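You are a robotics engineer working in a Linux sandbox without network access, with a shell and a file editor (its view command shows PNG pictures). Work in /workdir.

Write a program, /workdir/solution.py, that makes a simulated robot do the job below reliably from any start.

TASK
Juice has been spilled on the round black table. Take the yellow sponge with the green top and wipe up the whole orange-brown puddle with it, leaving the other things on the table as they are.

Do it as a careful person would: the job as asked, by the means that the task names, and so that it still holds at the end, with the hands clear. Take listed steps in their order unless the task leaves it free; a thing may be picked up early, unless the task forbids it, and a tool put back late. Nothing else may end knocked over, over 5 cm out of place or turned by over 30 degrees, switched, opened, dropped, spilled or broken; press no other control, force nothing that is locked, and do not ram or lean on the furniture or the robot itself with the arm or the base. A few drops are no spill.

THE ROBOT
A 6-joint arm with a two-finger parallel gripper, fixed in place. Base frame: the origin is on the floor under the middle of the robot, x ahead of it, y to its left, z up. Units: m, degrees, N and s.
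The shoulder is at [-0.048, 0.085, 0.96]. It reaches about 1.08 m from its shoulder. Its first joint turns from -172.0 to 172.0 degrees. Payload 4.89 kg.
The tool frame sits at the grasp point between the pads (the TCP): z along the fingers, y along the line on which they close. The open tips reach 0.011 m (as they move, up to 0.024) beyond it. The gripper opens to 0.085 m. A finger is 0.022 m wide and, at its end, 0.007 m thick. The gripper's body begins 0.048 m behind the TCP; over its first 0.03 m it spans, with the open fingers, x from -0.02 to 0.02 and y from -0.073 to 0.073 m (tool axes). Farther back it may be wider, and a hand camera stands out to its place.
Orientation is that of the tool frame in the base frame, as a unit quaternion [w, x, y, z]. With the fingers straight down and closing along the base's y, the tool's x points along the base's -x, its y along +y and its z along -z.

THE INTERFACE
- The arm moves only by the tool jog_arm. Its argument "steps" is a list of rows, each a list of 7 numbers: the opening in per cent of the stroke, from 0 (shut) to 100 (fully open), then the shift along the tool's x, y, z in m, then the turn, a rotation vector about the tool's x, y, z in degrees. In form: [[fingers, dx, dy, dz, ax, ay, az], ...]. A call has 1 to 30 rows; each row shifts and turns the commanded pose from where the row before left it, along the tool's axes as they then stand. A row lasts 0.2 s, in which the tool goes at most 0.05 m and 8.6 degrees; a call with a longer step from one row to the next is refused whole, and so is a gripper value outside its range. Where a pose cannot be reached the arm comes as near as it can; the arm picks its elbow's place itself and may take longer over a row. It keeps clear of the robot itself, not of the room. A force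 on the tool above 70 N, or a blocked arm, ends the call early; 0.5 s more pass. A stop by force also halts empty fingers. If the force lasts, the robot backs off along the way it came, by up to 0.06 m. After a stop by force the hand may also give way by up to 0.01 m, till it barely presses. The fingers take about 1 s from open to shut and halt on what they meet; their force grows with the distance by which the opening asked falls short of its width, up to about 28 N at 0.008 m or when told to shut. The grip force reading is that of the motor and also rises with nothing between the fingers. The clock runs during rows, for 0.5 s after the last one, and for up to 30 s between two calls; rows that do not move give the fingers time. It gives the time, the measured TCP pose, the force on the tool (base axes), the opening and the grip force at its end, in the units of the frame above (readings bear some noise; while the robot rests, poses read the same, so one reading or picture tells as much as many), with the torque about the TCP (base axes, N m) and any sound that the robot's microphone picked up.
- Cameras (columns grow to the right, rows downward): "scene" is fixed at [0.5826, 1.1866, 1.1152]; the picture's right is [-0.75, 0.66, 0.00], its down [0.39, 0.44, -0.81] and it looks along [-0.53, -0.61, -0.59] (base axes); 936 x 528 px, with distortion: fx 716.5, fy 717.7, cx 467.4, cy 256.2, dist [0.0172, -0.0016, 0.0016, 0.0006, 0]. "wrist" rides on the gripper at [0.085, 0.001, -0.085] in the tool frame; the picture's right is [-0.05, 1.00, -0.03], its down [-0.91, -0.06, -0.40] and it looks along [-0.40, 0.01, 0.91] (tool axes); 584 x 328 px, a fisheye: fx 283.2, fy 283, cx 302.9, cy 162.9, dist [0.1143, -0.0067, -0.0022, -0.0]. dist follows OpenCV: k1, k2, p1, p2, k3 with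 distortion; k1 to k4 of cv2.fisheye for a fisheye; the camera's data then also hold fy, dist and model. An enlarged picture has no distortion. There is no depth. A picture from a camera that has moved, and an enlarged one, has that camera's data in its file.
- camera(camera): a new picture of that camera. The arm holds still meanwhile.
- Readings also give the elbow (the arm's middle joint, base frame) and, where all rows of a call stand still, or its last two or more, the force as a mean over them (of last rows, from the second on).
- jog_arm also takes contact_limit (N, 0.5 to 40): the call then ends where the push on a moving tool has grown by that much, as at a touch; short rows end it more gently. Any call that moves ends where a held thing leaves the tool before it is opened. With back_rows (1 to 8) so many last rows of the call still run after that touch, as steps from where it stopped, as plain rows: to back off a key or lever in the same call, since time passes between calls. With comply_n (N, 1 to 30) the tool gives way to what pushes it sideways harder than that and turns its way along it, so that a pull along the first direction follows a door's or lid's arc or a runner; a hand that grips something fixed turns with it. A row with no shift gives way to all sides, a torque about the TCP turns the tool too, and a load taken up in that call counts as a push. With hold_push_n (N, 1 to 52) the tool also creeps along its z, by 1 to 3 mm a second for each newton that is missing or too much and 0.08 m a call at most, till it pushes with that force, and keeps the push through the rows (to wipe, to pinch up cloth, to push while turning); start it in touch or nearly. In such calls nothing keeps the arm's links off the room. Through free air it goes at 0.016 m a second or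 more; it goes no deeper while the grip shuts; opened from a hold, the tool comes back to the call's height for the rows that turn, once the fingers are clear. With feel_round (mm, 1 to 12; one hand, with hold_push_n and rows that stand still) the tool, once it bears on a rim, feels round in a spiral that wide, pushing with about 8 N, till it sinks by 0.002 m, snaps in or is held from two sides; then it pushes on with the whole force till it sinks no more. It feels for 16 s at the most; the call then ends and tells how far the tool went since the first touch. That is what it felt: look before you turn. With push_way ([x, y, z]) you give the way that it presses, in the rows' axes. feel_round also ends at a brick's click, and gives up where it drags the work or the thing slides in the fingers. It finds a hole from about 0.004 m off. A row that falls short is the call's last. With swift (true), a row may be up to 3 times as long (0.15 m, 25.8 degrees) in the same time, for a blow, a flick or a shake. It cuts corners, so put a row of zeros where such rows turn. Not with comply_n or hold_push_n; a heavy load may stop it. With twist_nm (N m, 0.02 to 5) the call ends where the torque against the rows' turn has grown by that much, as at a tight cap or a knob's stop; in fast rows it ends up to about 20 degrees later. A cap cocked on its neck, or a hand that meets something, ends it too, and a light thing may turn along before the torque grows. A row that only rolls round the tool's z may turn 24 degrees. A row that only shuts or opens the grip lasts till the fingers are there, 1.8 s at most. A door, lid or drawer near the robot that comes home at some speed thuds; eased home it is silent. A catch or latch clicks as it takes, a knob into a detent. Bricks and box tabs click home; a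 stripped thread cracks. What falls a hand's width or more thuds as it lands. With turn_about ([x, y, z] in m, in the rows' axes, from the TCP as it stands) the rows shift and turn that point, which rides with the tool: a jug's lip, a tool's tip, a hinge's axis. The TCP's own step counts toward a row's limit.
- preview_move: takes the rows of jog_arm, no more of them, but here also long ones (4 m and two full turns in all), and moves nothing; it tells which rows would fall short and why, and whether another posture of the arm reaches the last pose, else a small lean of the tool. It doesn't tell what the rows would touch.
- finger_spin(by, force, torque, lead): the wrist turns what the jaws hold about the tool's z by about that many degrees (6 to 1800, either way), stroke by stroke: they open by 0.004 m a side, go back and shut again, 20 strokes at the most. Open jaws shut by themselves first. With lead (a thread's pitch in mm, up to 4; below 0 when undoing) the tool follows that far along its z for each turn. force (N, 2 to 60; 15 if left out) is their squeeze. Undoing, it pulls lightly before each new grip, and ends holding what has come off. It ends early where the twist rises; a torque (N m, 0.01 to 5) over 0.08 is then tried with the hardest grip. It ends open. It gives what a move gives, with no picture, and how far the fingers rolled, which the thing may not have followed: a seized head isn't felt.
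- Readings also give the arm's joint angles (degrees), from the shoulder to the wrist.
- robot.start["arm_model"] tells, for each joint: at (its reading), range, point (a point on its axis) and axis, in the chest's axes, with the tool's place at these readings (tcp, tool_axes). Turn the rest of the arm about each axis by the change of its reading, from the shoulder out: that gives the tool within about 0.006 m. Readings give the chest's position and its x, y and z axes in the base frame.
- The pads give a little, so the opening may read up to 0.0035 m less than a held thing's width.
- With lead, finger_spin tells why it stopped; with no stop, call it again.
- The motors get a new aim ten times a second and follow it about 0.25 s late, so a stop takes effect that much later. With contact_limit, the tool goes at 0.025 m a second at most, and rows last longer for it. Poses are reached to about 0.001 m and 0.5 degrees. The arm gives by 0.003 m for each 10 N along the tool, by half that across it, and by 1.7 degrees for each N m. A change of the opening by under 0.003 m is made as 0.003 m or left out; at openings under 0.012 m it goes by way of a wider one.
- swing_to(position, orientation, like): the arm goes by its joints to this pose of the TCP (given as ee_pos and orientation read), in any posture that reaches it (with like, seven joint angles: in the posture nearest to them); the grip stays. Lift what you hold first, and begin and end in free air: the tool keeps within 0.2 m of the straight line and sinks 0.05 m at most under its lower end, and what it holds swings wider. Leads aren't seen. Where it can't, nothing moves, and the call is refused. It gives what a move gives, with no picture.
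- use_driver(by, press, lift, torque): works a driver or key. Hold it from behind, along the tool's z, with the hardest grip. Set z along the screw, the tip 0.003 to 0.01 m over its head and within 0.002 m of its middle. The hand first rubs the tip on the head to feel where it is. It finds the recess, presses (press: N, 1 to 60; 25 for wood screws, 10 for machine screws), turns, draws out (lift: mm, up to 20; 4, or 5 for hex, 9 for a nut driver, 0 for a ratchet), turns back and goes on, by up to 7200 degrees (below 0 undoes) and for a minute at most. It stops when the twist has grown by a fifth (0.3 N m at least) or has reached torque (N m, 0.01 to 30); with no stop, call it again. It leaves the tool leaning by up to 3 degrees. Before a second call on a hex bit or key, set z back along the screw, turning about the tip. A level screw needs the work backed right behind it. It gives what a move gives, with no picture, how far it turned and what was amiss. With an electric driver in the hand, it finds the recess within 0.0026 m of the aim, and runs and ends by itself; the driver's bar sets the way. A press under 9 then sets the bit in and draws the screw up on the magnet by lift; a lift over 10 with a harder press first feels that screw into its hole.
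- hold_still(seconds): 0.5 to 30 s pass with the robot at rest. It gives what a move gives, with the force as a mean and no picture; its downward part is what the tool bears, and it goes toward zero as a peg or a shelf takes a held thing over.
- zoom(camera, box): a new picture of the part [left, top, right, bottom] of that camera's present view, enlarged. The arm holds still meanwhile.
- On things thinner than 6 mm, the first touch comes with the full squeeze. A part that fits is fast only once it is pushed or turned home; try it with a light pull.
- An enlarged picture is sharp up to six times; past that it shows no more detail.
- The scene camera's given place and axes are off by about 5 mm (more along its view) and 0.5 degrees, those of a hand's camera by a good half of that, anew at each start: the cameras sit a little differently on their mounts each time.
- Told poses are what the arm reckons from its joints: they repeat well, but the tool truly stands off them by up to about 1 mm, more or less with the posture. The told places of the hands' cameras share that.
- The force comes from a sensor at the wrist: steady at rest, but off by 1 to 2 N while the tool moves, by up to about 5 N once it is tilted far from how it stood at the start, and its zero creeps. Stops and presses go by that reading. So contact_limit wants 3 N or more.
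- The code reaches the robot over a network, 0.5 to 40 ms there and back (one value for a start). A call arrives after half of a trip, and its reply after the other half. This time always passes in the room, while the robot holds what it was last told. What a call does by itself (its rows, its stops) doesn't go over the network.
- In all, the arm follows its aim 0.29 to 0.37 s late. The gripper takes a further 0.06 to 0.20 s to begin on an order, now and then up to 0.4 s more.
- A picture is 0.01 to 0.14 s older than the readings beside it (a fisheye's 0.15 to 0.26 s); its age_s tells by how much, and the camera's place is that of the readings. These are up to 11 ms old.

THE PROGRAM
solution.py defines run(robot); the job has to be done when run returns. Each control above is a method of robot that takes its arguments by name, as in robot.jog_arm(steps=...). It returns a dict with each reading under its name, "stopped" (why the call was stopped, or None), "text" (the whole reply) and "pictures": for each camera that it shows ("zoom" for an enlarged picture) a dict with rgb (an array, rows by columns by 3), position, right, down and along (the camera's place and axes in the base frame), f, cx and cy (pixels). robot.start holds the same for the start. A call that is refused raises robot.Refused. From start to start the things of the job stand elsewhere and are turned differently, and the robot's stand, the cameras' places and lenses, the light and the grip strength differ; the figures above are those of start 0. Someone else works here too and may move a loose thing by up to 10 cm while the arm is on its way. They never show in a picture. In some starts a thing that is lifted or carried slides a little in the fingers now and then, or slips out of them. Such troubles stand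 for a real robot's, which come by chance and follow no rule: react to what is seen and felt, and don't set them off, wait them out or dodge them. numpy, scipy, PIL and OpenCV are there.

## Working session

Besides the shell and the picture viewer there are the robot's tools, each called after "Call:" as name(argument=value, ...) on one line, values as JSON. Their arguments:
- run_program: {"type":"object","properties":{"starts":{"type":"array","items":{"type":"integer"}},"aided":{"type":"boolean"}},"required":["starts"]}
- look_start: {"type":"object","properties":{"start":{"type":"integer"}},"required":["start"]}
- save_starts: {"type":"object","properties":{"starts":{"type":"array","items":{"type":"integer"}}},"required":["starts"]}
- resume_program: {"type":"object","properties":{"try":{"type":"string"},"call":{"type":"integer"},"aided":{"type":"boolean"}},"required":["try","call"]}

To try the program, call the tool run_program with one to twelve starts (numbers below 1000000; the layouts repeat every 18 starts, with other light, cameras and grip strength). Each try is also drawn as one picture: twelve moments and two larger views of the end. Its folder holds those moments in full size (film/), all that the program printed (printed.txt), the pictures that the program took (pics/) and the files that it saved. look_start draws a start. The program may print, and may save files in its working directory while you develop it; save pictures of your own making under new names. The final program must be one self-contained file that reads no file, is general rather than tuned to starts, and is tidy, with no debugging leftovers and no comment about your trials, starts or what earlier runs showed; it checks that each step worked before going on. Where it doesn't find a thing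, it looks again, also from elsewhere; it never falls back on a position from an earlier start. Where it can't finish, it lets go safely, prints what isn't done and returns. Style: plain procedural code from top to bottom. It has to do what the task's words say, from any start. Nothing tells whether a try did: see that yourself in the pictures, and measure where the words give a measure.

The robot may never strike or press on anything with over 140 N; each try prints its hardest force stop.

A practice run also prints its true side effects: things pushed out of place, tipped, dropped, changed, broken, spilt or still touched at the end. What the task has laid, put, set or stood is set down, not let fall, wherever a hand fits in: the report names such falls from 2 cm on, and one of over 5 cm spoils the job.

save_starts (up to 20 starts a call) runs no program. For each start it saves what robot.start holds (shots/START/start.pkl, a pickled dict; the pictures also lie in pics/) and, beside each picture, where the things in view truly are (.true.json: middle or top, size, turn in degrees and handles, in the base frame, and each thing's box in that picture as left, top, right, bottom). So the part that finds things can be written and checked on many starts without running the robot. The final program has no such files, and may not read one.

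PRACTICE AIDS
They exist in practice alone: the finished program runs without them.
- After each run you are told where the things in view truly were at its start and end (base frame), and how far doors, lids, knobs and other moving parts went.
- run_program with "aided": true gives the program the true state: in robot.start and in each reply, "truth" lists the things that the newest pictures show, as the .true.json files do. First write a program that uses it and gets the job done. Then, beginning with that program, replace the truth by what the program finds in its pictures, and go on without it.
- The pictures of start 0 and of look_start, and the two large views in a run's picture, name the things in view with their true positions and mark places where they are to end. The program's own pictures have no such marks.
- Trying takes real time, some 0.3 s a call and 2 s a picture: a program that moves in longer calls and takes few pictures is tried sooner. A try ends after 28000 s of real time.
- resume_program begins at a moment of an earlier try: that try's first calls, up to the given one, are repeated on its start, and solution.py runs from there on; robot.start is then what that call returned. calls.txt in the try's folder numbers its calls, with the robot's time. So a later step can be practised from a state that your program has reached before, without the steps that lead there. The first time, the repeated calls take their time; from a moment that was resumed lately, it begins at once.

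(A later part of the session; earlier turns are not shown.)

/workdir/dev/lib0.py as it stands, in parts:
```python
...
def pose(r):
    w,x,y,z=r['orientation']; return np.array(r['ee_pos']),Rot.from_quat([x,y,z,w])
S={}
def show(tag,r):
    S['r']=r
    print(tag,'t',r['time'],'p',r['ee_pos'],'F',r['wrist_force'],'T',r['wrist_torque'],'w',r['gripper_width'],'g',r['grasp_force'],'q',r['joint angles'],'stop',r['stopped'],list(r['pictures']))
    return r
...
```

```bash
cd /workdir; cat > solution.py <<'E'
"""Wipe the spilt juice off the round table with the sponge.

The cameras map the table top and the fingertips feel its height. The hand
takes the sponge by its waist, leaning outward for reach, rubs it to and fro
over the puddle, puts it back and looks whether any juice is left.

A heading is the direction (degrees, base frame) in which the fingers lean.
A place is a pair of a point (x, y) and a heading.
"""
import cv2
import numpy as np
from scipy import ndimage
from scipy.spatial.transform import Rotation

SPONGE_LENGTH, SPONGE_WIDTH, SPONGE_HEIGHT = 0.094, 0.0645, 0.032
GREEN_LAYER = 0.005
CELL = 0.002                  # side of a cell of the table map

OPEN, HOLD, NUDGE = 100, 54, 35  # openings, per cent
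LEAN, NUDGE_LEAN, LOOK_LEAN = 22, 32, 10
GRIP_HEIGHT = 0.030           # heights of the TCP over the table
LOWEST_HEIGHT = 0.026
CARRY_HEIGHT = 0.052
CLEAR_HEIGHT = 0.20

WIPE_FORCE = 5.5
WIPE_STEP = 0.008             # way per row while wiping
PASSES = 5                    # strokes along each lane
ATTEMPTS = 10

# Ground plans (along, across the heading) of the sponge with the fingertips,
# and of the hand and its camera, which pass over flat things.
SOLE = np.array([(u, v) for u in np.linspace(-0.047, 0.047, 7) for v in np.linspace(-0.032, 0.032, 5)]
                + [(0, -0.05), (0, 0.05)])
HAND = np.array([(u, v) for u in np.linspace(-0.14, 0.06, 11) for v in (-0.03, 0, 0.03)]
                + [(u, v) for u in (-0.05, -0.025, 0) for v in (-0.075, -0.05, 0.05, 0.075)])


# ---------------------------------------------------------------- geometry

def axes(heading):
    """Rows: the level unit vectors along and to the left of a heading."""
    c, s = np.cos(np.radians(heading)), np.sin(np.radians(heading))
    return np.array([[c, s], [-s, c]])


def bearing(vector):
    return np.degrees(np.arctan2(vector[1], vector[0]))


def nearest_way(line, heading):
    """Of the two headings along a line, the one nearer to the given heading."""
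    return heading + (line - heading + 90) % 180 - 90


def attitude(heading, lean):
    return Rotation.from_euler("ZXY", [heading + 180, 180, -lean], degrees=True)


def grid_about(centre, half):
    ticks = np.arange(-half, half, CELL)
    return np.dstack(np.meshgrid(centre[0] + ticks, centre[1] + ticks))


def grow(mask, cells):
    kernel = cv2.getStructuringElement(cv2.MORPH_ELLIPSE, (2 * cells + 1, 2 * cells + 1))
    return cv2.dilate(mask.astype(np.uint8), kernel) > 0


def shrink(mask, cells):
    return ~grow(~mask, cells)


def blobs(mask, least):
    """The connected parts of a mask with at least so many cells, largest first."""
    _, labels, stats, _ = cv2.connectedComponentsWithStats(mask.astype(np.uint8))
    areas = stats[:, cv2.CC_STAT_AREA]
    return [labels == i for i in 1 + np.argsort(-areas[1:]) if areas[i] >= least]


# --------------------------------------------------------------------- arm

def measure_links(start):
    """The arm's pivot and link lengths, from the robot's own model."""
    model = start["arm_model"]
    point, axis = np.array(model["point"]), np.array(model["axis"])
    upper, fore = (np.linalg.norm(np.cross(point[j] - point[i], axis[1])) for i, j in ((1, 3), (3, 4)))
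    return {"pivot": start["chest position"] + point[0] @ np.array(start["chest axes"]),
            "stretch": upper + fore,
            "side": (point[5] - point[0]) @ axis[1],
            "wrist": abs((point[6] - point[5]) @ axis[5]),
            "hand": (model["tcp"] - point[5]) @ axis[6]}


def outward(arm, xy):
    return bearing(xy - arm["links"]["pivot"][:2])


def in_reach(arm, place, z, lean=LEAN, spare=0.006):
    """Whether the TCP gets to this place with the elbow still a little bent."""
    links = arm["links"]
    fingers = attitude(place[1], lean).apply([0, 0, 1])
    wrist = np.r_[place[0], z] - links["hand"] * fingers - links["pivot"]
    skew = np.degrees(np.arcsin(np.clip(links["side"] / np.linalg.norm(wrist[:2]), -1, 1)))
    across = np.r_[axes(bearing(wrist) - skew)[1], 0]
    link = np.cross(fingers, across)
    forearm_end = wrist - links["side"] * across - links["wrist"] * link / np.linalg.norm(link)
    return np.linalg.norm(forearm_end) < links["stretch"] - spare


def pose(arm):
    w, x, y, z = arm["now"]["orientation"]
    return np.array(arm["now"]["ee_pos"]), Rotation.from_quat([x, y, z, w])


def jog(arm, rows, **options):
    """Run rows, then rest for steady readings. True if nothing stopped them."""
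    rows = [[float(v) for v in (arm["opening"], *row)] for row in rows + [np.zeros(6)] * 2]
    for first in range(0, len(rows), 30):
        arm["now"] = arm["robot"].jog_arm(steps=rows[first:first + 30], **options)
        if arm["now"]["stopped"]:
            return False
    return True


def move(arm, points, goal=None, step=0.04, **options):
    """Go straight from point to point, turning to the goal attitude on the first leg."""
    here, turned = pose(arm)
    goal = turned if goal is None else goal
    rows = []
    for point in np.atleast_2d(points):
        turn = (turned.inv() * goal).as_rotvec(degrees=True)
        count = int(max(np.linalg.norm(point - here) / step, np.linalg.norm(turn) / 8)) + 1
        for _ in range(count):
            rows.append(np.r_[turned.inv().apply(point - here), turn] / count)
            turned = turned * Rotation.from_rotvec(turn / count, degrees=True)
        here = point
    return jog(arm, rows, **options)


def move_to_height(arm, z, **options):
    return move(arm, np.r_[pose(arm)[0][:2], z], **options)


def set_opening(arm, opening):
    arm["opening"] = opening
    jog(arm, [np.zeros(6)])


def travel(arm, table, point, goal):
    """Take the empty hand to a pose by a way that is clear of all on the table."""
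    here = pose(arm)[0]
    level = table["z"] + CLEAR_HEIGHT
    free = here[2] > level - 0.01 or move_to_height(arm, level)
    if not (free and move(arm, [np.r_[point[:2], max(point[2], level)], point], goal)):
        raise RuntimeError(f"the arm was stopped on its way ({arm['now']['stopped']})")


# ---------------------------------------------------------------- pictures

def project(picture, points):
    """Base-frame points to pixels."""
    offset = points - picture["position"]
    x, y, z = (offset @ picture[name] for name in ("right", "down", "along"))
    k = picture["dist"]
    if picture["model"] == "fisheye":
        radius = np.hypot(x, y) + 1e-9
        angle = np.arctan2(radius, z)
        scale = angle * np.polyval([*k[::-1], 1], np.minimum(angle, 1.5) ** 2) / radius
        u, v = x * scale, y * scale
    else:
        x, y = (np.clip(side / np.maximum(z, 1e-6), -2, 2) for side in (x, y))
        square = x * x + y * y
        scale = np.polyval([k[4], k[1], k[0], 1], np.minimum(square, 2))
        u = x * scale + 2 * k[2] * x * y + k[3] * (square + 2 * x * x)
        v = y * scale + 2 * k[3] * x * y + k[2] * (square + 2 * y * y)
    return np.stack([picture["cx"] + picture["f"] * u, picture["cy"] + picture["fy"] * v], -1)


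def slopes(picture, pixels):
    """How far the pixels' rays run in x and y for each metre that they sink."""
    matrix = np.array([[picture["f"], 0, picture["cx"]], [0, picture["fy"], picture["cy"]], [0, 0, 1]])
    lens = cv2.fisheye if picture["model"] == "fisheye" else cv2
    flat = lens.undistortPoints(pixels.astype(float)[:, None], matrix, np.array(picture["dist"], float))[:, 0]
    rays = flat @ np.array([picture["right"], picture["down"]]) + picture["along"]
    return rays[:, :2] / np.maximum(-rays[:, 2:], 0.01)


def silhouette(picture, corners):
    mask = np.zeros(picture["rgb"].shape[:2], np.uint8)
    cv2.fillConvexPoly(mask, cv2.convexHull(project(picture, np.array(corners)).astype(np.int32)), 1)
    return mask > 0


def take_picture(arm, camera):
    """A picture with its tints (log red/green, log green/blue, log brightness) and the fingers' mask."""
    picture = dict(arm["robot"].camera(camera=camera)["pictures"][camera])
    red, green, blue = cv2.split(np.log(cv2.GaussianBlur(picture["rgb"].astype(np.float32), (0, 0), 0.8) + 6))
    picture["tints"] = np.dstack([red - green, green - blue, (red + green + blue) / 3])
    picture["fingers"] = np.zeros(red.shape, bool)
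    if camera == "wrist":
        here, turned = pose(arm)
        profile = ((0.036, 0.018), (0.058, 0.018), (0.08, -0.035), (0.08, -0.07), (0, -0.07), (0, -0.045))
        for side in (-1, 1):
            for part in (profile[:4], profile[2:]):
                corners = [(x, side * y, z) for x in (-0.017, 0.017) for y, z in (*part, (0.036, -0.025))]
                picture["fingers"] |= silhouette(picture, here + turned.apply(corners))
    return picture


def top_view(picture, grid, z, sponge=None):
    """The picture's tints laid on a level plane, and where neither fingers nor sponge hide that plane."""
    hidden = picture["fingers"]
    if sponge:
        rim = sponge_corners(sponge, 0.005)
        hidden = hidden | silhouette(picture, [(*xy, z + h) for xy in rim for h in (0, SPONGE_HEIGHT + 0.003)])
    pixels = project(picture, np.dstack([grid, np.full(grid.shape[:2], z)])).astype(np.float32)
    tints = cv2.remap(picture["tints"], pixels, None, cv2.INTER_LINEAR, borderMode=cv2.BORDER_REPLICATE)
    return tints, cv2.remap((~hidden).astype(np.uint8), pixels, None, cv2.INTER_NEAREST) > 0


def look_from_two_sides(arm, table, target, height, swing=0):
    """Two wrist pictures of a point of the table, taken side by side."""
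    heading = outward(arm, target) + swing
    pictures = []
    for side in (-1, 1):
        xy = target + np.array([0.055 - 0.42 * height, side * (0.25 * height + 0.02)]) @ axes(heading)
        travel(arm, table, np.r_[xy, table["z"] + height], attitude(heading, LOOK_LEAN))
        pictures.append(take_picture(arm, "wrist"))
    return pictures


# ---------------------------------------------------------- finding things

def sponge_corners(sponge, margin):
    half = np.array([SPONGE_LENGTH, SPONGE_WIDTH]) / 2 + margin
    return sponge["xy"] + (half * [(1, 1), (1, -1), (-1, -1), (-1, 1)]) @ axes(sponge["line"])


def green_patches(picture, level):
    green = np.minimum(-picture["tints"][..., 0], picture["tints"][..., 1]) > level
    return blobs(grow(shrink(green, 2), 2), 250)


def outline(mask):
    contours, _ = cv2.findContours(mask.astype(np.uint8), cv2.RETR_EXTERNAL, cv2.CHAIN_APPROX_NONE)
    return max(contours, key=len)[:, 0]


def find_sponge(picture, table_z=None):
    """The green patch most like the sponge's top, or None. Its size tells the height that it stands on."""
    found = []
    for level in (0.07, 0.13, 0.2, 0.28):
        for patch in green_patches(picture, level):
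            if patch[[0, -1]].any() or patch[:, [0, -1]].any():
                continue
            rim = slopes(picture, outline(patch)).astype(np.float32)
            box = cv2.boxPoints(cv2.minAreaRect(rim))
            line = bearing(max(box[1] - box[0], box[2] - box[1], key=np.linalg.norm))
            normals = np.r_[axes(line), -axes(line)]
            sides = (rim @ normals.T).max(0)
            length, width = sides[:2] + sides[2:]
            lower = GREEN_LAYER * (sides < 0)  # a side that faces the camera shows its lower edge
            depth = (SPONGE_LENGTH + SPONGE_WIDTH - sides @ lower) / sides.sum()
            z = picture["position"][2] - depth - SPONGE_HEIGHT
            misfit = (abs(np.log(length / width * SPONGE_WIDTH / SPONGE_LENGTH))
                      + 3 * max(0, 0.95 - cv2.contourArea(rim) / (length * width)))
            if misfit < 0.25 and (z > 0.2 if table_z is None else abs(z - table_z) < 0.02 + 0.12 * depth):
                xy = picture["position"][:2] + sides * (depth + lower) @ normals / 2
                found.append({"xy": xy, "line": line, "z": z, "misfit": misfit})
    return min(found, key=lambda sponge: sponge["misfit"], default=None)


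def find_sponge_on(pictures, z):
    """The sponge in the best of these pictures, placed on a table of known height, or None."""
    found = []
    for picture in pictures:
        sponge = find_sponge(picture, z)
        if sponge:
            eye, above = picture["position"][:2], picture["position"][2] - SPONGE_HEIGHT
            found.append({**sponge, "z": z, "xy": eye + (sponge["xy"] - eye) * (above - z) / (above - sponge["z"])})
    return min(found, key=lambda sponge: sponge["misfit"], default=None)


def find_rim(picture, inside, z):
    """Centre and radius of the round edge that encloses a point at this height, or None."""
    grid = grid_about(inside, 0.64)
    tints, seen = top_view(picture, grid, z)
    dy, dx = np.gradient(cv2.GaussianBlur(tints * np.float32([2000, 2000, 1000]), (0, 0), 1.5), axis=(0, 1))
    edge = (cv2.Canny(dx.astype(np.int16), dy.astype(np.int16), 40, 80, L2gradient=True) > 0) & shrink(seen, 4)
    sine, cosine = (cv2.GaussianBlur(part.sum(-1), (0, 0), 3)[edge] for part in (2 * dx * dy, dx * dx - dy * dy))
    angles = np.arctan2(sine, cosine) / 2
    points, normals = grid[edge], np.c_[np.cos(angles), np.sin(angles)]
    peaks = []
    for radius in np.arange(0.22, 0.38, 0.008):
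        centres = np.r_[points + radius * normals, points - radius * normals]
        centres = centres[np.linalg.norm(centres - inside, axis=1) < radius]
        votes, xs, ys = np.histogram2d(*centres.T, bins=160, range=np.c_[inside - 0.4, inside + 0.4])
        votes = cv2.GaussianBlur(votes, (0, 0), 1.5)
        i, j = np.unravel_index(votes.argmax(), votes.shape)
        peaks.append((votes[i, j], radius, np.array([xs[i:i + 2].mean(), ys[j:j + 2].mean()])))
    _, radius, centre = max(peaks, key=lambda peak: peak[0])
    for tolerance in (0.012, 0.006, 0.004):
        spokes = np.linalg.norm(points - centre, axis=1)
        radial = abs(((points - centre) * normals).sum(1)) > 0.99 * spokes
        rim = points[radial & (abs(spokes - radius) < tolerance)]
        if len(rim) * CELL < 1.3 * radius:
            return None
        centre = np.linalg.lstsq(np.c_[2 * rim, np.ones(len(rim))], (rim ** 2).sum(1), rcond=None)[0][:2]
        radius = np.linalg.norm(rim - centre, axis=1).mean()
    return centre, radius


def find_table(arm):
    """The round table that the sponge lies on. Failing that, the raised hand looks about."""
    lookout = pose(arm)[0] + [0, 0, 0.15]
    ahead = outward(arm, lookout[:2])
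    for swing in (None, 0, 45, -45, -90, 0, 90):
        if swing is not None:
            point = lookout + np.r_[0.12 * axes(ahead + swing)[0], 0]
            if not move(arm, point, attitude(ahead + swing, LEAN)):
                break
        for camera in ("scene", "wrist"):
            picture = take_picture(arm, camera)
            sponge = find_sponge(picture)
            rim = sponge and find_rim(picture, sponge["xy"], sponge["z"])
            if rim:
                return {"centre": rim[0], "radius": rim[1], "z": sponge["z"], "grid": grid_about(rim[0], 0.42)}
    raise RuntimeError("no round table with the sponge on it was found")


def on_table(table, xy, margin):
    return np.linalg.norm(xy - table["centre"], axis=-1) < table["radius"] - margin


def matching_height(table, pictures):
    """The height at which two pictures of the table top agree best."""
    grid = table["grid"][::2, ::2]
    inside = on_table(table, grid, 0.03)

    def mismatch(z):
        (first, seen_first), (second, seen_second) = (top_view(picture, grid, z) for picture in pictures)
        change = (first - second) * np.float32([2, 2, 1])
        change -= cv2.GaussianBlur(change, (0, 0), 5)
        return abs(change[inside & seen_first & seen_second]).mean()

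    rough = min(table["z"] + np.arange(-0.06, 0.061, 0.006), key=mismatch)
    return min(rough + np.arange(-0.005, 0.0051, 0.001), key=mismatch)


def table_views(table, pictures, sponge, area):
    """Top views whose tints are relative to the table's own within an area."""
    views = []
    for picture in pictures:
        tints, seen = top_view(picture, table["grid"], table["seen_z"], sponge)
        seen &= on_table(table, table["grid"], 0.012)
        views.append((tints - np.median(tints[seen & area], axis=0), seen))
    return views


def in_all_views(views, test):
    """Cells that pass a test of their tints in every view that shows them, and in any."""
    passed = np.any([seen & test(*cv2.split(tints)) for tints, seen in views], axis=0)
    failed = np.any([seen & ~test(*cv2.split(tints)) for tints, seen in views], axis=0)
    return passed & ~failed, passed


def split_by_height(shared, anywhere, least):
    """Flat and tall marks. A tall thing's pictures stray from its foot, to another side in each view."""
    flat, tall = np.zeros_like(shared), np.zeros_like(shared)
    for mark in blobs(shared, least):
        mark = ndimage.binary_fill_holes(mark)
        if anywhere[grow(mark, 5) & ~grow(mark, 3)].mean() < 0.25:
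            flat |= mark
        else:
            tall |= mark
    return flat, tall


def map_table(table, pictures, sponge):
    """Note where there is juice, where other things are, and which of those are tall."""
    views = table_views(table, pictures, sponge, True)
    orange = in_all_views(views, lambda red, yellow, light: (red > 0.08) & (yellow > 0.04) & (red + yellow > 0.24))
    table["juice"], _ = split_by_height(*orange, 6)
    shared, anywhere = in_all_views(views, lambda red, yellow, light: (np.hypot(red, yellow) > 0.2) | (light > 0.8))
    dry = ~grow(table["juice"], 3)
    flat, table["tall"] = split_by_height(shrink(grow(shared & dry, 2), 2), anywhere & dry, 25)
    table["things"] = flat | table["tall"]


def survey(arm, table, want_puddle=False):
    """Map the table from above and return the sponge, looking from other sides where needed."""
    for swing, height in ((0, 0.4), (25, 0.34), (-25, 0.34), (0, 0.28)):
        pictures = look_from_two_sides(arm, table, table["centre"], height, swing)
        table["seen_z"] = matching_height(table, pictures)
        rim = find_rim(pictures[0], table["centre"], table["seen_z"])
        sponge = find_sponge_on(pictures, table["seen_z"])
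        if rim and sponge:
            table["centre"], table["radius"] = rim
            map_table(table, pictures, sponge)
            if not want_puddle or blobs(table["juice"], 100):
                return sponge
    raise RuntimeError("the puddle was not found" if sponge else "the sponge was not found lying on the table")


def covered_by(table, sponge):
    local = (table["grid"] - sponge["xy"]) @ axes(sponge["line"]).T
    return (abs(local) < [SPONGE_LENGTH / 2, SPONGE_WIDTH / 2]).all(-1)


def whole_puddle(table, sponge):
    """The largest pool with the drops about it and what the sponge may hide of it."""
    puddle = table["juice"] & grow(blobs(table["juice"], 1)[0], 30)
    under = covered_by(table, sponge)
    return puddle | under if (puddle & grow(under, 5)).any() else puddle


def juice_left(arm, table, spill):
    """Look closely for drops or a thin film in and about the wiped area."""
    pictures = look_from_two_sides(arm, table, table["grid"][spill].mean(0), CLEAR_HEIGHT)
    sponge = find_sponge_on(pictures, table["seen_z"]) or survey(arm, table)
    area = grow(spill, 35) & ~grow(table["things"], 6) & ~grow(table["tall"], 25)
    views = [(cv2.medianBlur(tints, 3), shrink(seen, 2)) for tints, seen in table_views(table, pictures, sponge, area)]
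    film, _ = in_all_views(views, lambda red, yellow, light: (red > 0.035) & (yellow > 0.02) & (red + yellow > 0.1))
    drops, _ = in_all_views(views, lambda red, yellow, light: (red > 0.08) & (yellow > 0.04) & (red + yellow > 0.24))
    return np.any([np.zeros_like(spill), *blobs(film & area, 20), *blobs(drops & area, 3)], axis=0)


# ---------------------------------------------------------------- planning

def room_maps(table, avoid=False):
    """Signed distances to what the sponge has to keep off, and to what the hand has to."""
    return [CELL * (ndimage.distance_transform_edt(~mask) - ndimage.distance_transform_edt(mask))
            if mask.any() else np.ones(mask.shape) for mask in (table["things"] | avoid, table["tall"])]


def clearance(table, room, place):
    gaps = []
    for plan, distances in zip((SOLE, HAND), room):
        cells = np.rint((place[0] + plan @ axes(place[1]) - table["grid"][0, 0]) / CELL).astype(int)
        columns, rows = np.clip(cells, 0, len(distances) - 1).T
        gaps.append(distances[rows, columns].min())
    return min(gaps)


def free_place(arm, table, wish, avoid, gap, turns=(0,), spare=0.006):
    """The free and reachable place on the table that is nearest to the wished one."""
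    room = room_maps(table, avoid)
    ticks = np.arange(-50, 51) * 0.005
    changes = np.stack(np.meshgrid(ticks, ticks, turns), -1).reshape(-1, 3)
    for change in changes[np.argsort(np.linalg.norm(changes * [1, 1, 0.0017], axis=1))]:
        place = wish[0] + change[:2], wish[1] + change[2]
        if (on_table(table, place[0], 0.045) and clearance(table, room, place) > gap
                and in_reach(arm, place, table["z"] + GRIP_HEIGHT, spare=spare)):
            return place
    raise RuntimeError("there is no free place on the table")


def plan_grasp(arm, table, sponge):
    """The place from which the fingers take the sponge by its waist, or None if it is out of reach."""
    out = outward(arm, sponge["xy"])
    off = nearest_way(sponge["line"], out) - out
    places = []
    for angle in (off, off - np.copysign(180, off)):
        for short, skew in ((0, 0), (0.006, 6)):
            place = sponge["xy"] - short * axes(out + angle)[0], out + angle - np.clip(angle, -skew, skew)
            if abs(angle) < 115 and in_reach(arm, place, table["z"] + GRIP_HEIGHT):
                places.append(place)
    room = room_maps(table)[1:] * 2
    return max(places, key=lambda place: min(clearance(table, room, place), 0.02), default=None)


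def plan_strokes(arm, table, dirty):
    """A heading, and lanes across it (pairs of ends) along which the sponge sweeps all the dirty area."""
    points = table["grid"][dirty]
    room = room_maps(table)
    plans = []
    for margin in (0.022, 0.014, 0.006):
        for turn in (0, 15, -15, 30, -30, 45, -45, 60, -60):
            heading = outward(arm, points.mean(0)) + turn
            local = points @ axes(heading).T
            middle = (local.min(0) + local.max(0)) / 2
            half = np.maximum(np.ptp(local, axis=0) / 2 + margin - [SPONGE_LENGTH / 2, 0.005], [0.005, 0.03])
            offsets = np.linspace(-half[0], half[0], int(2 * half[0] / 0.06) + 2)
            lanes = (middle + [[(u, -half[1]), (u, half[1])] for u in offsets]) @ axes(heading)
            spots = np.linspace(lanes[:, 0], lanes[:, 1], 7).reshape(-1, 2)
            if all(on_table(table, xy, 0.015) and in_reach(arm, (xy, heading), table["z"] + GRIP_HEIGHT)
                   for xy in spots):
                plans.append((min(0.012, *(clearance(table, room, (xy, heading)) for xy in spots)), heading, lanes))
    gap, heading, lanes = max(plans, key=lambda plan: plan[0], default=(-np.inf, None, None))
    if gap < -0.01:
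        raise RuntimeError("the juice is out of reach or hemmed in by other things")
    return heading, lanes


# ------------------------------------------------------------------- steps

def feel_table(arm, table, sponge):
    """Touch a bare spot with the fingertips and note the table's height. True if it agrees with the pictures."""
    wish = table["centre"], outward(arm, table["centre"])
    xy, heading = free_place(arm, table, wish, table["juice"] | covered_by(table, sponge), 0.012, spare=0.02)
    travel(arm, table, np.r_[xy, table["seen_z"] + 0.065], attitude(heading, LEAN))
    if move_to_height(arm, table["seen_z"] - 0.01, step=0.0027, contact_limit=4):
        return False
    here, turned = pose(arm)
    z = here[2] + turned.apply([0.011, 0, 0.011])[2]
    if abs(z - table["seen_z"]) > 0.02:
        return False
    table["z"] = z
    return True


def press(arm, force, unloaded, lowest):
    """Sink in small steps till the hand bears on something with this force. Returns the force reached."""
    for _ in range(15):
        load, z = arm["now"]["wrist_force"][2] - unloaded, pose(arm)[0][2]
        if load > force - 0.7 or z < lowest + 0.0007:
            break
        move_to_height(arm, max(lowest, z - np.clip((force - load) / 1200, 0.001, 0.004)))
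    return arm["now"]["wrist_force"][2] - unloaded


def draw_nearer(arm, table, sponge):
    """Set the fingertips on a sponge that is too far out to be gripped, and slide it into reach."""
    out = outward(arm, sponge["xy"])
    wish = sponge["xy"], nearest_way(sponge["line"], out)
    goal, _ = free_place(arm, table, wish, table["juice"], 0.005, spare=0.025)
    start = sponge["xy"] - 0.008 * axes(out)[0]
    if not in_reach(arm, (start, out), table["z"] + SPONGE_HEIGHT + 0.015, NUDGE_LEAN, 0.002):
        raise RuntimeError("the sponge is out of reach")
    set_opening(arm, NUDGE)
    travel(arm, table, np.r_[start, table["z"] + SPONGE_HEIGHT + 0.035], attitude(out, NUDGE_LEAN))
    if press(arm, 4, arm["now"]["wrist_force"][2], table["z"] + SPONGE_HEIGHT + 0.01) > 1.5:
        move(arm, pose(arm)[0] + np.r_[goal - sponge["xy"], 0], step=WIPE_STEP)
    move_to_height(arm, table["z"] + 0.1, step=0.015)
    set_opening(arm, OPEN)


def close_in(arm, table, sponge):
    """Look at the sponge from ever nearer. Returns it as seen from just above, or None if it has gone."""
    for back, height in ((0.03, 0.12), (0.0, 0.075)):
        place = plan_grasp(arm, table, sponge)
        if place is None:
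            break
        point, goal = np.r_[place[0] - back * axes(place[1])[0], table["z"] + height], attitude(place[1], LEAN)
        if back:
            travel(arm, table, point, goal)
        elif (pose(arm)[1].inv() * goal).magnitude() > 0.4 or not move(arm, point, goal, step=0.02):
            return None
        seen = find_sponge(take_picture(arm, "wrist"), table["seen_z"])
        if seen is None or np.linalg.norm(seen["xy"] - sponge["xy"]) > 0.025:
            return None
        sponge = seen
    return sponge


def seat_in_hand(arm):
    """How far the held sponge's near end shows behind the TCP, or None if the fingers hold no sponge."""
    if arm["now"]["grasp_force"] < 1.5:
        return None
    picture = take_picture(arm, "wrist")
    here, turned = pose(arm)
    frame = axes(bearing(turned.apply([-1, 0, 0])))
    column, row = project(picture, here - np.r_[0.015 * frame[0], 0]).astype(int)
    for patch in green_patches(picture, 0.17):
        if patch[row - 15:row + 15, column - 15:column + 15].any():
            rim = picture["position"][:2] + slopes(picture, outline(patch)) * (picture["position"][2] - here[2])
            return -((rim - here[:2]) @ frame[0]).min()
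    return None


def pick_up(arm, table, place):
    """Grip the sponge and lift it off the table. Returns its seat in the hand, or None."""
    xy, goal = place[0], attitude(place[1], LEAN)
    for _ in range(3):
        move(arm, np.r_[xy, table["z"] + 0.06], goal, step=0.015)
        unloaded = np.array(arm["now"]["wrist_torque"])
        if move(arm, np.r_[xy, table["z"] + GRIP_HEIGHT], goal, step=0.004, contact_limit=3):
            set_opening(arm, HOLD)
            move_to_height(arm, table["z"] + CARRY_HEIGHT, step=0.008)
            seat = seat_in_hand(arm)
            return seat if seat and abs(seat - SPONGE_LENGTH / 2) < 0.022 else None
        # A finger came down on the sponge: the torque tells to which side to step.
        along, left = axes(place[1])
        xy = xy + 0.008 * left * np.sign((arm["now"]["wrist_torque"] - unloaded)[:2] @ along)
        move_to_height(arm, table["z"] + 0.06, step=0.015)
    return None


def carry(arm, table, place):
    """Bring the sponge over a place, low unless something tall is in the way. True if it is still held."""
    here, turned = pose(arm)
    turn = (bearing(turned.apply([-1, 0, 0])) - place[1] + 180) % 360 - 180
    room = room_maps(table)[1:] * 2
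    way = zip(np.linspace(here[:2], place[0], 15), np.linspace(place[1] + turn, place[1], 15))
    gaps = [clearance(table, room, passed) for passed in way]
    low = table["z"] + CARRY_HEIGHT
    level = low if min(gaps) >= min(0.015, gaps[0], gaps[-1]) else table["z"] + CLEAR_HEIGHT
    return (move_to_height(arm, level, step=0.012)
            and move(arm, [np.r_[place[0], level], np.r_[place[0], low]], attitude(place[1], LEAN), step=0.02)
            and arm["now"]["grasp_force"] > 1.5)


def wipe(arm, table, dirty, seat):
    """Rub the sponge over the dirty area. True if it bore on the table and kept its seat throughout."""
    heading, lanes = plan_strokes(arm, table, dirty)
    if not carry(arm, table, (lanes[0][0], heading)):
        return False
    unloaded, lowest = arm["now"]["wrist_force"][2], table["z"] + LOWEST_HEIGHT
    load = press(arm, WIPE_FORCE, unloaded, lowest)
    z = pose(arm)[0][2]
    for stroke, lane in enumerate(list(lanes) * PASSES):
        if load < 1.5 or arm["now"]["grasp_force"] < 1.5:
            return False
        z = max(lowest, z + np.clip((load - WIPE_FORCE) / 2500, -0.002, 0.002))
        ends = lane[::-1] if stroke % 2 else lane
        if not move(arm, np.c_[ends, [z, z]], attitude(heading, LEAN), step=WIPE_STEP):
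            return False
        load = arm["now"]["wrist_force"][2] - unloaded
    move_to_height(arm, table["z"] + CARRY_HEIGHT, step=0.008)
    seat_after = seat_in_hand(arm)
    return seat_after is not None and abs(seat_after - seat) < 0.015


def let_go(arm, table):
    """Set down whatever the fingers hold, open them and raise the hand."""
    if arm["opening"] == HOLD and arm["now"]["grasp_force"] > 1.5:
        move_to_height(arm, table["z"] + CARRY_HEIGHT, step=0.015)
        press(arm, 3, arm["now"]["wrist_force"][2], table["z"] + GRIP_HEIGHT)
    set_opening(arm, OPEN)
    move_to_height(arm, max(pose(arm)[0][2], table["z"] + CLEAR_HEIGHT), step=0.02)


def clean_table(arm, table):
    sponge = survey(arm, table, want_puddle=True)
    spill = dirty = whole_puddle(table, sponge)
    felt, wiped, home = False, False, None
    for attempt in range(ATTEMPTS):
        if attempt:
            sponge = survey(arm, table)
            dirty = dirty | (table["juice"] & grow(spill, 35))
            spill = spill | dirty
        felt = felt or feel_table(arm, table, sponge)
        sponge = felt and close_in(arm, table, sponge)
        if not sponge:
            continue
        place = plan_grasp(arm, table, sponge)
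        lying = sponge["xy"], nearest_way(sponge["line"], place[1] if place else outward(arm, sponge["xy"]))
        if place is None:
            home = home or lying
            draw_nearer(arm, table, sponge)
            continue

        seat = pick_up(arm, table, place)
        back_home = False
        if seat:
            home = home or lying
            wiped = wiped or wipe(arm, table, dirty, seat)
            rest = free_place(arm, table, home, spill, -0.003, turns=(0, 10, -10, 20, -20))
            back_home = arm["now"]["grasp_force"] > 1.5 and carry(arm, table, rest)
        let_go(arm, table)

        if wiped and back_home:
            dirty = juice_left(arm, table, spill)
            if not dirty.any():
                return
            wiped = False
    raise RuntimeError("the sponge is not back in its place" if wiped else "juice is left on the table")


def run(robot):
    arm = {"robot": robot, "now": robot.start, "opening": OPEN, "links": measure_links(robot.start)}
    table = None
    try:
        table = find_table(arm)
        clean_table(arm, table)
        print("The juice is wiped up and the sponge is back on the table.")
    except (RuntimeError, robot.Refused) as trouble:
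        if table:
            let_go(arm, table)
        print(f"The wiping is not finished: {trouble}.")
E
cat > dev/trace.py <<'E'

# ---- dev tracing
import pickle as _pk, time as _tm
np.set_printoptions(precision=4,suppress=True,linewidth=200)
_LOG=[]
def _fmt(v):
    if isinstance(v,np.ndarray) and v.size>20: return f'<{v.shape} sum {v.sum():.0f}>'
    if isinstance(v,dict): return '{'+', '.join(f'{k}:{_fmt(x)}' for k,x in v.items() if k not in('grid',))+'}'
    if isinstance(v,(tuple,list)): return '('+', '.join(_fmt(x) for x in v)+')'
    if isinstance(v,(float,np.floating)): return f'{v:.4f}'
    return str(v).replace('\n','')
def _wrap(name):
    f=globals()[name]
    def g(*a,**k):
        r=f(*a,**k)
        if name=='jog':
            n=a[0]['now']; print('   jog',n['time'],n['ee_pos'],'F',n['wrist_force'],'T',n['wrist_torque'],'w',n['gripper_width'],'g',n['grasp_force'],'el',n['joint angles'][3],n['stopped'] or '', [l for l in n['text'].split('\n') if 'sound' in l or 'heard' in l or 'short' in l] or '')
        elif name=='take_picture':
            _LOG.append(({x:y for x,y in r.items() if x not in('tints','fingers')},{x:a[0]['now'][x] for x in('ee_pos','orientation','grasp_force')}))
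        else:
            print(name,'->',_fmt(r), _fmt(a[1]) if name in('survey','feel_table') else '')
        return r
    globals()[name]=g
for _n in 'jog take_picture find_table survey feel_table close_in plan_grasp plan_strokes free_place draw_nearer pick_up seat_in_hand carry press wipe let_go juice_left whole_puddle'.split(): _wrap(_n)
_run=run
def run(robot):
    try: _run(robot)
    finally:
        _pk.dump(_LOG,open('log.pkl','wb')); print('.'*1500)
E
cp solution.py main.py; cat main.py dev/trace.py > solution.py; sed -i "s/; print('.'\*1500)//" dev/trace.py solution.py
```

```text
(no output)
```

Call:
run_program(starts=[0,15])

```text
start 0: the program ran to its end; ended at 130 s after 57 calls; force stops 0; side effects: none; picture: runs/007_start0/film.png
truly, at the start (base frame, m): sponge middle [0.285, 0.808, 0.57]; tube cap middle [0.088, 0.677, 0.632], turned -20.0 degrees; vitamin tube middle [0.088, 0.677, 0.595], turned -20.0 degrees; appointment card middle [0.158, 0.774, 0.554], turned -15.0 degrees
truly, at the end (base frame, m): sponge middle [0.284, 0.806, 0.57]; sweet bag middle [-0.082, 0.876, 0.609], turned -15.0 degrees; felt fox middle [-0.116, 0.944, 0.595], turned -10.0 degrees; appointment card middle [0.158, 0.774, 0.554], turned -15.0 degrees; tube cap middle [0.088, 0.677, 0.632], turned -20.0 degrees; drinking glass middle [-0.119, 0.757, 0.617], turned -30.0 degrees; vitamin tube middle [0.088, 0.677, 0.595], turned -20.0 degrees; round table middle [0.09, 0.818, 0.279], turned -10.0 degrees
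 7.1 el 47.9  
   jog 78.1 [0.1946, 0.9391, 0.5829] F [-3.1, 1.2, 4.2] T [-0.05, 0.13, 0.0] w 0.0479 g 6.7 el 35.4  
   jog 83.6 [0.0702, 0.9159, 0.5829] F [3.6, 0.8, 4.2] T [-0.08, 0.03, 0.0] w 0.0479 g 6.6 el 48.2  
   jog 89.2 [0.1959, 0.9382, 0.5825] F [-3.1, 0.9, 4.8] T [-0.03, 0.17, 0.01] w 0.0479 g 6.3 el 35.6  
   jog 94.7 [0.0704, 0.9164, 0.5826] F [3.9, 0.5, 4.4] T [-0.03, 0.06, 0.03] w 0.0479 g 6.9 el 47.7  
   jog 100.2 [0.1956, 0.9391, 0.5824] F [-2.7, 1.2, 4.4] T [-0.07, 0.17, 0.03] w 0.0479 g 6.0 el 35.4  
   jog 101.9 [0.1979, 0.9385, 0.6019] F [0.0, 0.9, -1.1] T [-0.05, 0.04, -0.03] w 0.0476 g 5.3 el 37.4  
seat_in_hand -> 0.0607 
wipe -> True 
free_place -> ([0.2855 0.8042], 145.0829) 
   jog 103.3 [0.1975, 0.9384, 0.6053] F [0.4, 0.6, -1.2] T [-0.02, 0.1, 0.0] w 0.0476 g 5.4 el 37.8  
   jog 106.5 [0.2852, 0.8044, 0.6058] F [0.5, 0.8, -0.7] T [-0.08, 0.15, 0.03] w 0.0476 g 5.5 el 59.2  
carry -> True 
   jog 107.8 [0.2852, 0.8044, 0.6059] F [0.5, 0.6, -0.6] T [-0.05, 0.15, 0.01] w 0.0476 g 5.5 el 59.2  
   jog 109.1 [0.2854, 0.8043, 0.603] F [0.3, 0.4, -0.3] T [-0.05, 0.09, 0.02] w 0.0476 g 5.5 el 59.1  
   jog 110.4 [0.2856, 0.8044, 0.6007] F [0.4, 0.9, -0.1] T [-0.11, 0.09, 0.03] w 0.0476 g 4.7 el 58.9  
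   jog 111.7 [0.2851, 0.8044, 0.5985] F [0.7, 0.6, -0.3] T [-0.05, 0.14, 0.03] w 0.0476 g 5.6 el 58.8  
   jog 113.1 [0.2851, 0.8043, 0.5966] F [0.7, 0.9, -0.5] T [-0.11, 0.14, 0.05] w 0.0476 g 5.2 el 58.7  
   jog 114.4 [0.2852, 0.8044, 0.5944] F [0.4, 0.4, -0.3] T [-0.04, 0.1, 0.03] w 0.0476 g 4.7 el 58.6  
   jog 115.7 [0.2853, 0.8045, 0.5917] F [0.5, 0.4, -0.2] T [-0.05, 0.1, 0.02] w 0.0476 g 5.2 el 58.4  
   jog 117.0 [0.2852, 0.8044, 0.5898] F [0.8, 0.9, 0.3] T [-0.12, 0.14, 0.05] w 0.0476 g 5.5 el 58.3  
   jog 118.4 [0.2857, 0.8044, 0.5884] F [0.7, 1.2, 0.6] T [-0.15, 0.14, 0.07] w 0.0476 g 5.9 el 58.2  
   jog 119.7 [0.2854, 0.8043, 0.587] F [0.8, 1.1, 1.8] T [-0.12, 0.16, 0.05] w 0.0479 g 5.8 el 58.1  
press -> 2.4000 
   jog 121.6 [0.2854, 0.8043, 0.587] F [0.6, 0.6, 0.2] T [-0.08, 0.11, 0.03] w 0.0853 g 0.1 el 57.9  
   jog 124.5 [0.2848, 0.8048, 0.7527] F [0.2, 0.7, -0.4] T [-0.06, 0.09, 0.0] w 0.0853 g 0.1 el 62.4  
let_go -> None 
   jog 127.5 [0.2028, 0.8914, 0.7532] F [0.5, 0.3, 0.1] T [-0.03, 0.09, 0.0] w 0.0853 g 0.0 el 46.0  
   jog 129.6 [0.063, 0.903, 0.7533] F [0.4, 0.2, -0.2] T [-0.01, 0.1, 0.0] w 0.0853 g 0.0 el 46.0  
juice_left -> <(420, 420) sum 0> 
The juice is wiped up and the sponge is back on the table.

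start 15: the program ran to its end; ended at 62 s after 39 calls; force stops 0; side effects: sponge tipped; sponge was laid on the spill, not wiped over it; picture: runs/007_start15/film.png
truly, at the start (base frame, m): sponge middle [0.243, 0.954, 0.573]; tube cap middle [0.058, 0.668, 0.635], turned -20.0 degrees
truly, at the end (base frame, m): sponge middle [0.23, 0.91, 0.589]; tube cap middle [0.058, 0.668, 0.635], turned -20.0 degrees; drinking glass middle [-0.15, 0.748, 0.619], turned -30.0 degrees; vitamin tube middle [0.058, 0.668, 0.598], turned -20.0 degrees; sweet bag middle [-0.113, 0.867, 0.612], turned -15.0 degrees; appointment card middle [0.128, 0.765, 0.557], turned -15.0 degrees; felt fox middle [-0.147, 0.934, 0.598], turned -10.0 degrees; round table middle [0.06, 0.809, 0.282], turned -10.0 degrees
[0.0328, 0.8461, 0.7444] F [0.0, -0.1, -0.9] T [0.04, 0.01, -0.04] w 0.0295 g 0.1 el 74.1  
   jog 21.3 [0.2443, 0.9488, 0.6233] F [-0.2, 0.1, -0.6] T [0.05, -0.05, -0.03] w 0.0295 g 0.1 el 41.3  
   jog 22.5 [0.2443, 0.9487, 0.6206] F [-0.2, -0.1, -0.8] T [0.07, -0.04, -0.02] w 0.0295 g 0.0 el 41.0  
   jog 23.8 [0.2443, 0.9487, 0.6163] F [-0.3, 0.0, -1.1] T [0.08, -0.06, -0.03] w 0.0295 g 0.0 el 40.6  
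   jog 25.0 [0.2445, 0.9487, 0.6134] F [-0.1, 0.0, 0.4] T [0.04, -0.01, -0.01] w 0.0295 g 0.2 el 40.2  
   jog 26.3 [0.2445, 0.9489, 0.611] F [-0.4, 0.0, 1.4] T [0.07, -0.06, -0.04] w 0.0295 g 0.1 el 40.0  
   jog 27.5 [0.2444, 0.9486, 0.6101] F [0.0, -0.2, 1.9] T [0.11, -0.02, 0.01] w 0.0295 g 0.3 el 40.0  
   jog 28.7 [0.2444, 0.9487, 0.6087] F [-0.3, -0.4, 2.6] T [0.14, -0.05, -0.01] w 0.0295 g 0.5 el 39.8  
   jog 30.0 [0.2444, 0.9487, 0.6083] F [-0.3, -0.2, 3.3] T [0.1, -0.05, -0.02] w 0.0295 g 0.1 el 39.8  
press -> 3.9000 
   jog 33.0 [0.2235, 0.8739, 0.6072] F [-0.9, -1.4, 2.8] T [0.13, -0.12, -0.04] w 0.0301 g 0.8 el 64.0  
   jog 34.9 [0.2235, 0.8747, 0.6552] F [-0.7, -0.5, -0.7] T [0.11, -0.12, -0.08] w 0.0295 g 0.0 el 67.0  
   jog 36.9 [0.2236, 0.8747, 0.6552] F [-0.6, -0.5, -0.7] T [0.11, -0.1, -0.07] w 0.0851 g 0.2 el 67.0  
draw_nearer -> None 
   jog 38.6 [0.2232, 0.8741, 0.7562] F [-1.1, -0.6, -1.0] T [0.15, -0.15, -0.1] w 0.0851 g 0.0 el 70.9  
   jog 41.2 [0.1832, 0.6959, 0.9557] F [0.1, 0.0, -0.5] T [0.01, 0.0, 0.01] w 0.0851 g 0.1 el 86.7  
   jog 43.9 [-0.0579, 0.6974, 0.9564] F [0.7, -0.6, -0.4] T [0.11, 0.1, 0.04] w 0.0851 g 0.1 el 86.6  
   jog 46.8 [0.1953, 0.7734, 0.8964] F [0.8, -0.2, 0.0] T [0.02, 0.13, 0.03] w 0.0851 g 0.0 el 72.5  
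   jog 49.2 [0.0045, 0.6858, 0.8954] F [0.6, -0.7, -0.3] T [0.1, 0.07, 0.0] w 0.0851 g 0.0 el 93.9  
   jog 52.1 [0.1207, 0.6857, 0.8968] F [-0.1, 0.0, 0.1] T [-0.02, -0.01, -0.01] w 0.0851 g 0.0 el 93.7  
   jog 54.6 [-0.0689, 0.7765, 0.8955] F [0.3, 0.1, 0.1] T [-0.02, 0.04, 0.01] w 0.0851 g 0.0 el 72.0  
   jog 57.2 [0.1532, 0.745, 0.8372] F [0.1, -0.6, 0.1] T [0.09, 0.02, 0.0] w 0.0851 g 0.1 el 84.4  
   jog 59.5 [-0.0277, 0.7472, 0.8359] F [0.7, 0.0, -0.4] T [0.02, 0.08, 0.01] w 0.0851 g 0.0 el 84.1  
   jog 61.0 [-0.0277, 0.7472, 0.8359] F [0.9, -0.1, -0.2] T [0.03, 0.11, 0.01] w 0.0851 g 0.1 el 84.1  
   jog 62.2 [-0.0277, 0.7473, 0.8359] F [0.8, 0.1, -0.6] T [0.01, 0.09, 0.01] w 0.0851 g 0.0 el 84.1  
let_go -> None 
The wiping is not finished: the sponge was not found lying on the table.
```

View /workdir/runs/007_start15/film.png

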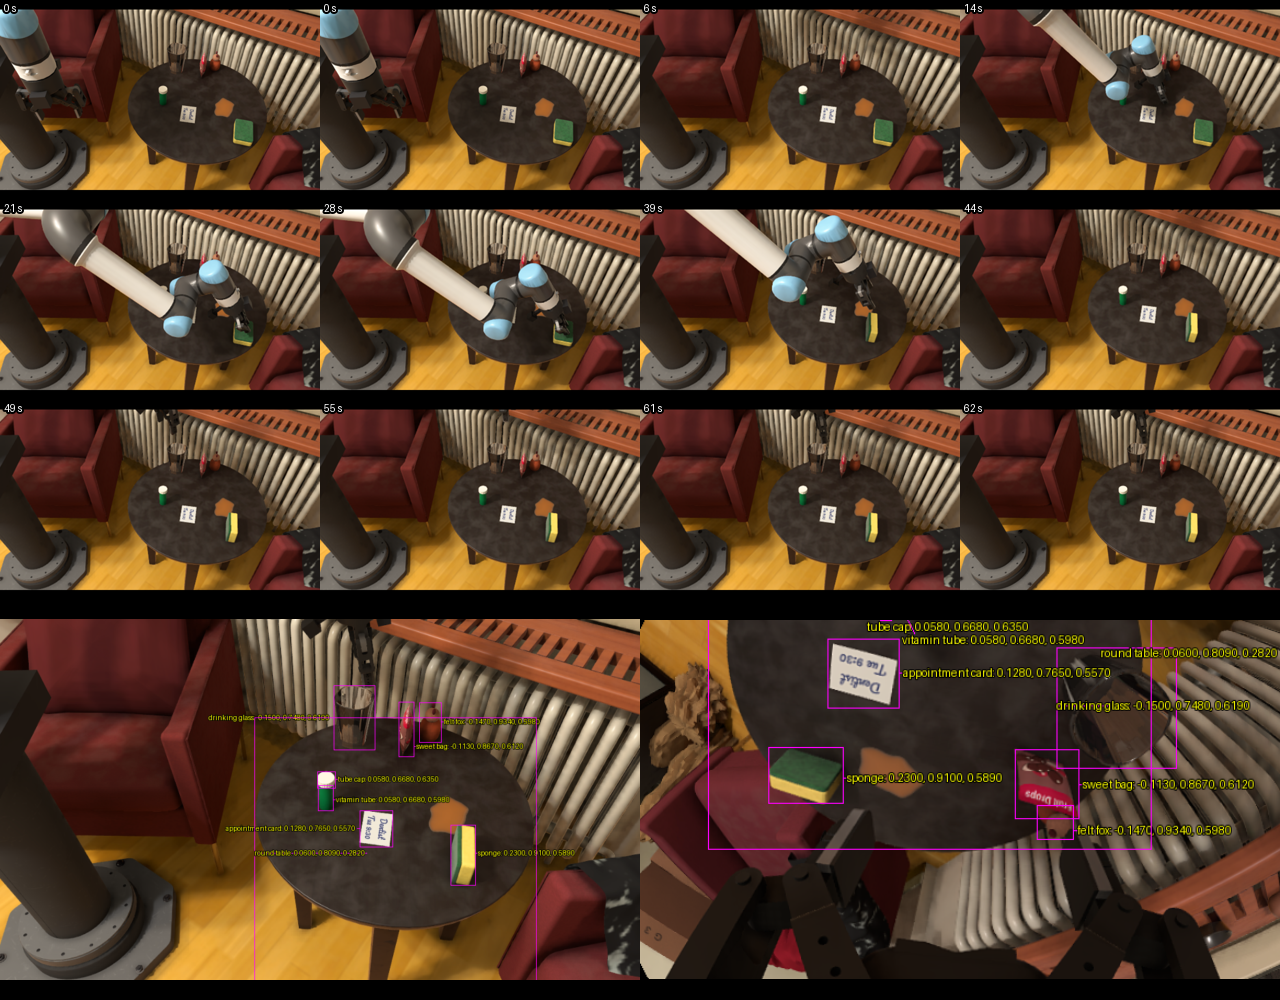

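```bash
cd /workdir; grep -v '^   jog' runs/007_start0/printed.txt | cut -c1-260 | head -20; grep -B3 '^feel_table' runs/007_start0/printed.txt | cut -c1-200;  grep -B2 '^feel_table' runs/007_start15/printed.txt | cut -c1-200
```

```text
find_table -> {centre:[0.0732 0.8196], radius:0.2961, z:0.5442} 
survey -> {xy:[0.284  0.8059], line:-34.8856, z:0.5542, misfit:0.0128} {centre:[0.0895 0.8152], radius:0.2884, z:0.5442, seen_z:0.5542, juice:<(420, 420) sum 1383>, tall:<(420, 420) sum 1655>, things:<(420, 420) sum 2988>}
whole_puddle -> <(420, 420) sum 1383> 
free_place -> ([0.0745 0.8402], 87.9155) 
feel_table -> True {centre:[0.0895 0.8152], radius:0.2884, z:0.5534, seen_z:0.5542, juice:<(420, 420) sum 1383>, tall:<(420, 420) sum 1655>, things:<(420, 420) sum 2988>}
plan_grasp -> ([0.284  0.8059], 145.1144) 
plan_grasp -> ([0.2858 0.804 ], 145.4865) 
close_in -> {xy:[0.2855 0.8042], line:-34.9171, z:0.5511, misfit:0.0400} 
plan_grasp -> ([0.2855 0.8042], 145.0829) 
seat_in_hand -> 0.0616 
pick_up -> 0.0616 
plan_strokes -> (85.3487, [[[0.197  0.9054]  [0.0663 0.9161]] [[0.1996 0.9381]  [0.0689 0.9488]]]) 
carry -> True 
press -> 5.6000 
seat_in_hand -> 0.0607 
wipe -> True 
free_place -> ([0.2855 0.8042], 145.0829) 
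carry -> True 
press -> 2.4000 
let_go -> None 
free_place -> ([0.0745 0.8402], 87.9155) 
   jog 10.2 [0.0743, 0.8388, 0.6187] F [0.5, 0.8, -0.2] T [-0.09, 0.1, 0.03] w 0.0853 g 0.1 el 71.7  
   jog 14.9 [0.0749, 0.8398, 0.5677] F [0.4, 1.4, 0.2] T [-0.11, 0.13, 0.01] w 0.0853 g 0.1 el 68.2 stopped in row 21: the force on the tool changed by as much as was asked; the commanded pose now lie
feel_table -> True {centre:[0.0895 0.8152], radius:0.2884, z:0.5534, seen_z:0.5542, juice:<(420, 420) sum 1383>, tall:<(420, 420) sum 1655>, things:<(420, 420) sum 2988>}
   jog 9.9 [0.0328, 0.8446, 0.614] F [-0.4, 0.2, -0.8] T [0.02, -0.07, -0.04] w 0.0851 g 0.1 el 70.2  
   jog 14.1 [0.0328, 0.8446, 0.5705] F [0.1, -0.5, -0.3] T [0.06, 0.0, -0.01] w 0.0851 g 0.3 el 67.2 stopped in row 18: the force on the tool changed by as much as was asked; the commanded pose now li
feel_table -> True {centre:[0.063  0.8095], radius:0.2872, z:0.5562, seen_z:0.5490, juice:<(420, 420) sum 1637>, tall:<(420, 420) sum 1744>, things:<(420, 420) sum 3093>}
```

```bash
cd /workdir; sed -n 1,12p runs/007_start15/calls.txt; cat main.py > solution.py; cat >> solution.py <<'E'

def run(robot):
    arm = {"robot": robot, "now": robot.start, "opening": 35}
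    z=.557; xy=np.array([.243,.954]); h=73
    def rep():
        r=robot.camera(camera='wrist'); s=[t for t in r['truth'] if t['name']=='sponge']
        print(arm['now']['ee_pos'],arm['now']['wrist_force'],s[0]['centre'],s[0]['top_z'],s[0]['corners'][:2])
    p=xy+.017*axes(h)[0]
    move(arm,[np.r_[p,z+.15],np.r_[p,z+.064]],attitude(h,32))
    rep()
    press(arm,4,arm['now']['wrist_force'][2],z+.042)
    zz=pose(arm)[0][2]; rep()
    for d in(.008,.016,.03,.05,.08):
        move(arm,np.r_[p-d*axes(76)[0],zz],attitude(h,32),step=.005); rep()
    move_to_height(arm,z+.1,step=.01); rep()
E
```

```text
1 0.0 s camera
2 3.8 s jog_arm
3 3.8 s camera
4 6.3 s jog_arm
5 6.3 s camera
6 9.9 s jog_arm
7 14.1 s jog_arm
8 16.2 s jog_arm
9 18.2 s jog_arm
10 21.3 s jog_arm
11 22.5 s jog_arm
12 23.8 s jog_arm
```

Call:
resume_program(try="007_start15", call=9, aided=true)

```text
start 15: the program ran to its end; ended at 41 s after 22 calls; force stops 0; side effects: sponge was laid on the spill, not wiped over it; picture: runs/008_start15/film.png
truly, at the start (base frame, m): sponge middle [0.243, 0.954, 0.573]; tube cap middle [0.058, 0.668, 0.635], turned -20.0 degrees
truly, at the end (base frame, m): sponge middle [0.224, 0.875, 0.573]; appointment card middle [0.128, 0.765, 0.557], turned -15.0 degrees; round table middle [0.06, 0.809, 0.282], turned -10.0 degrees; felt fox middle [-0.147, 0.934, 0.598], turned -10.0 degrees; drinking glass middle [-0.15, 0.748, 0.619], turned -30.0 degrees
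[0.2479, 0.9709, 0.6209] [-0.1, 0.0, -0.4] [0.243, 0.954, 0.573] 0.588 [[0.295, 0.968, 0.56], [0.21, 0.996, 0.586]]
[0.2481, 0.9709, 0.6066] [0.1, 0.4, 3.2] [0.244, 0.954, 0.573] 0.589 [[0.296, 0.969, 0.573], [0.211, 0.997, 0.573]]
[0.2456, 0.9632, 0.6069] [0.0, 2.5, 3.3] [0.242, 0.95, 0.572] 0.589 [[0.295, 0.965, 0.56], [0.209, 0.994, 0.56]]
[0.2441, 0.9547, 0.6063] [0.4, 2.8, 3.4] [0.241, 0.942, 0.572] 0.589 [[0.293, 0.957, 0.56], [0.207, 0.986, 0.561]]
[0.2408, 0.9416, 0.6067] [0.7, 2.5, 3.6] [0.237, 0.929, 0.572] 0.589 [[0.29, 0.944, 0.56], [0.204, 0.972, 0.56]]
[0.2356, 0.9213, 0.6066] [0.0, 2.8, 3.6] [0.232, 0.909, 0.572] 0.589 [[0.285, 0.924, 0.56], [0.199, 0.952, 0.561]]
[0.2283, 0.8926, 0.6062] [0.0, 2.6, 4.1] [0.225, 0.88, 0.572] 0.589 [[0.278, 0.895, 0.56], [0.192, 0.923, 0.561]]
[0.2281, 0.892, 0.6555] [-0.7, -0.3, -1.1] [0.224, 0.875, 0.573] 0.588 [[0.276, 0.889, 0.56], [0.191, 0.918, 0.56]]
```

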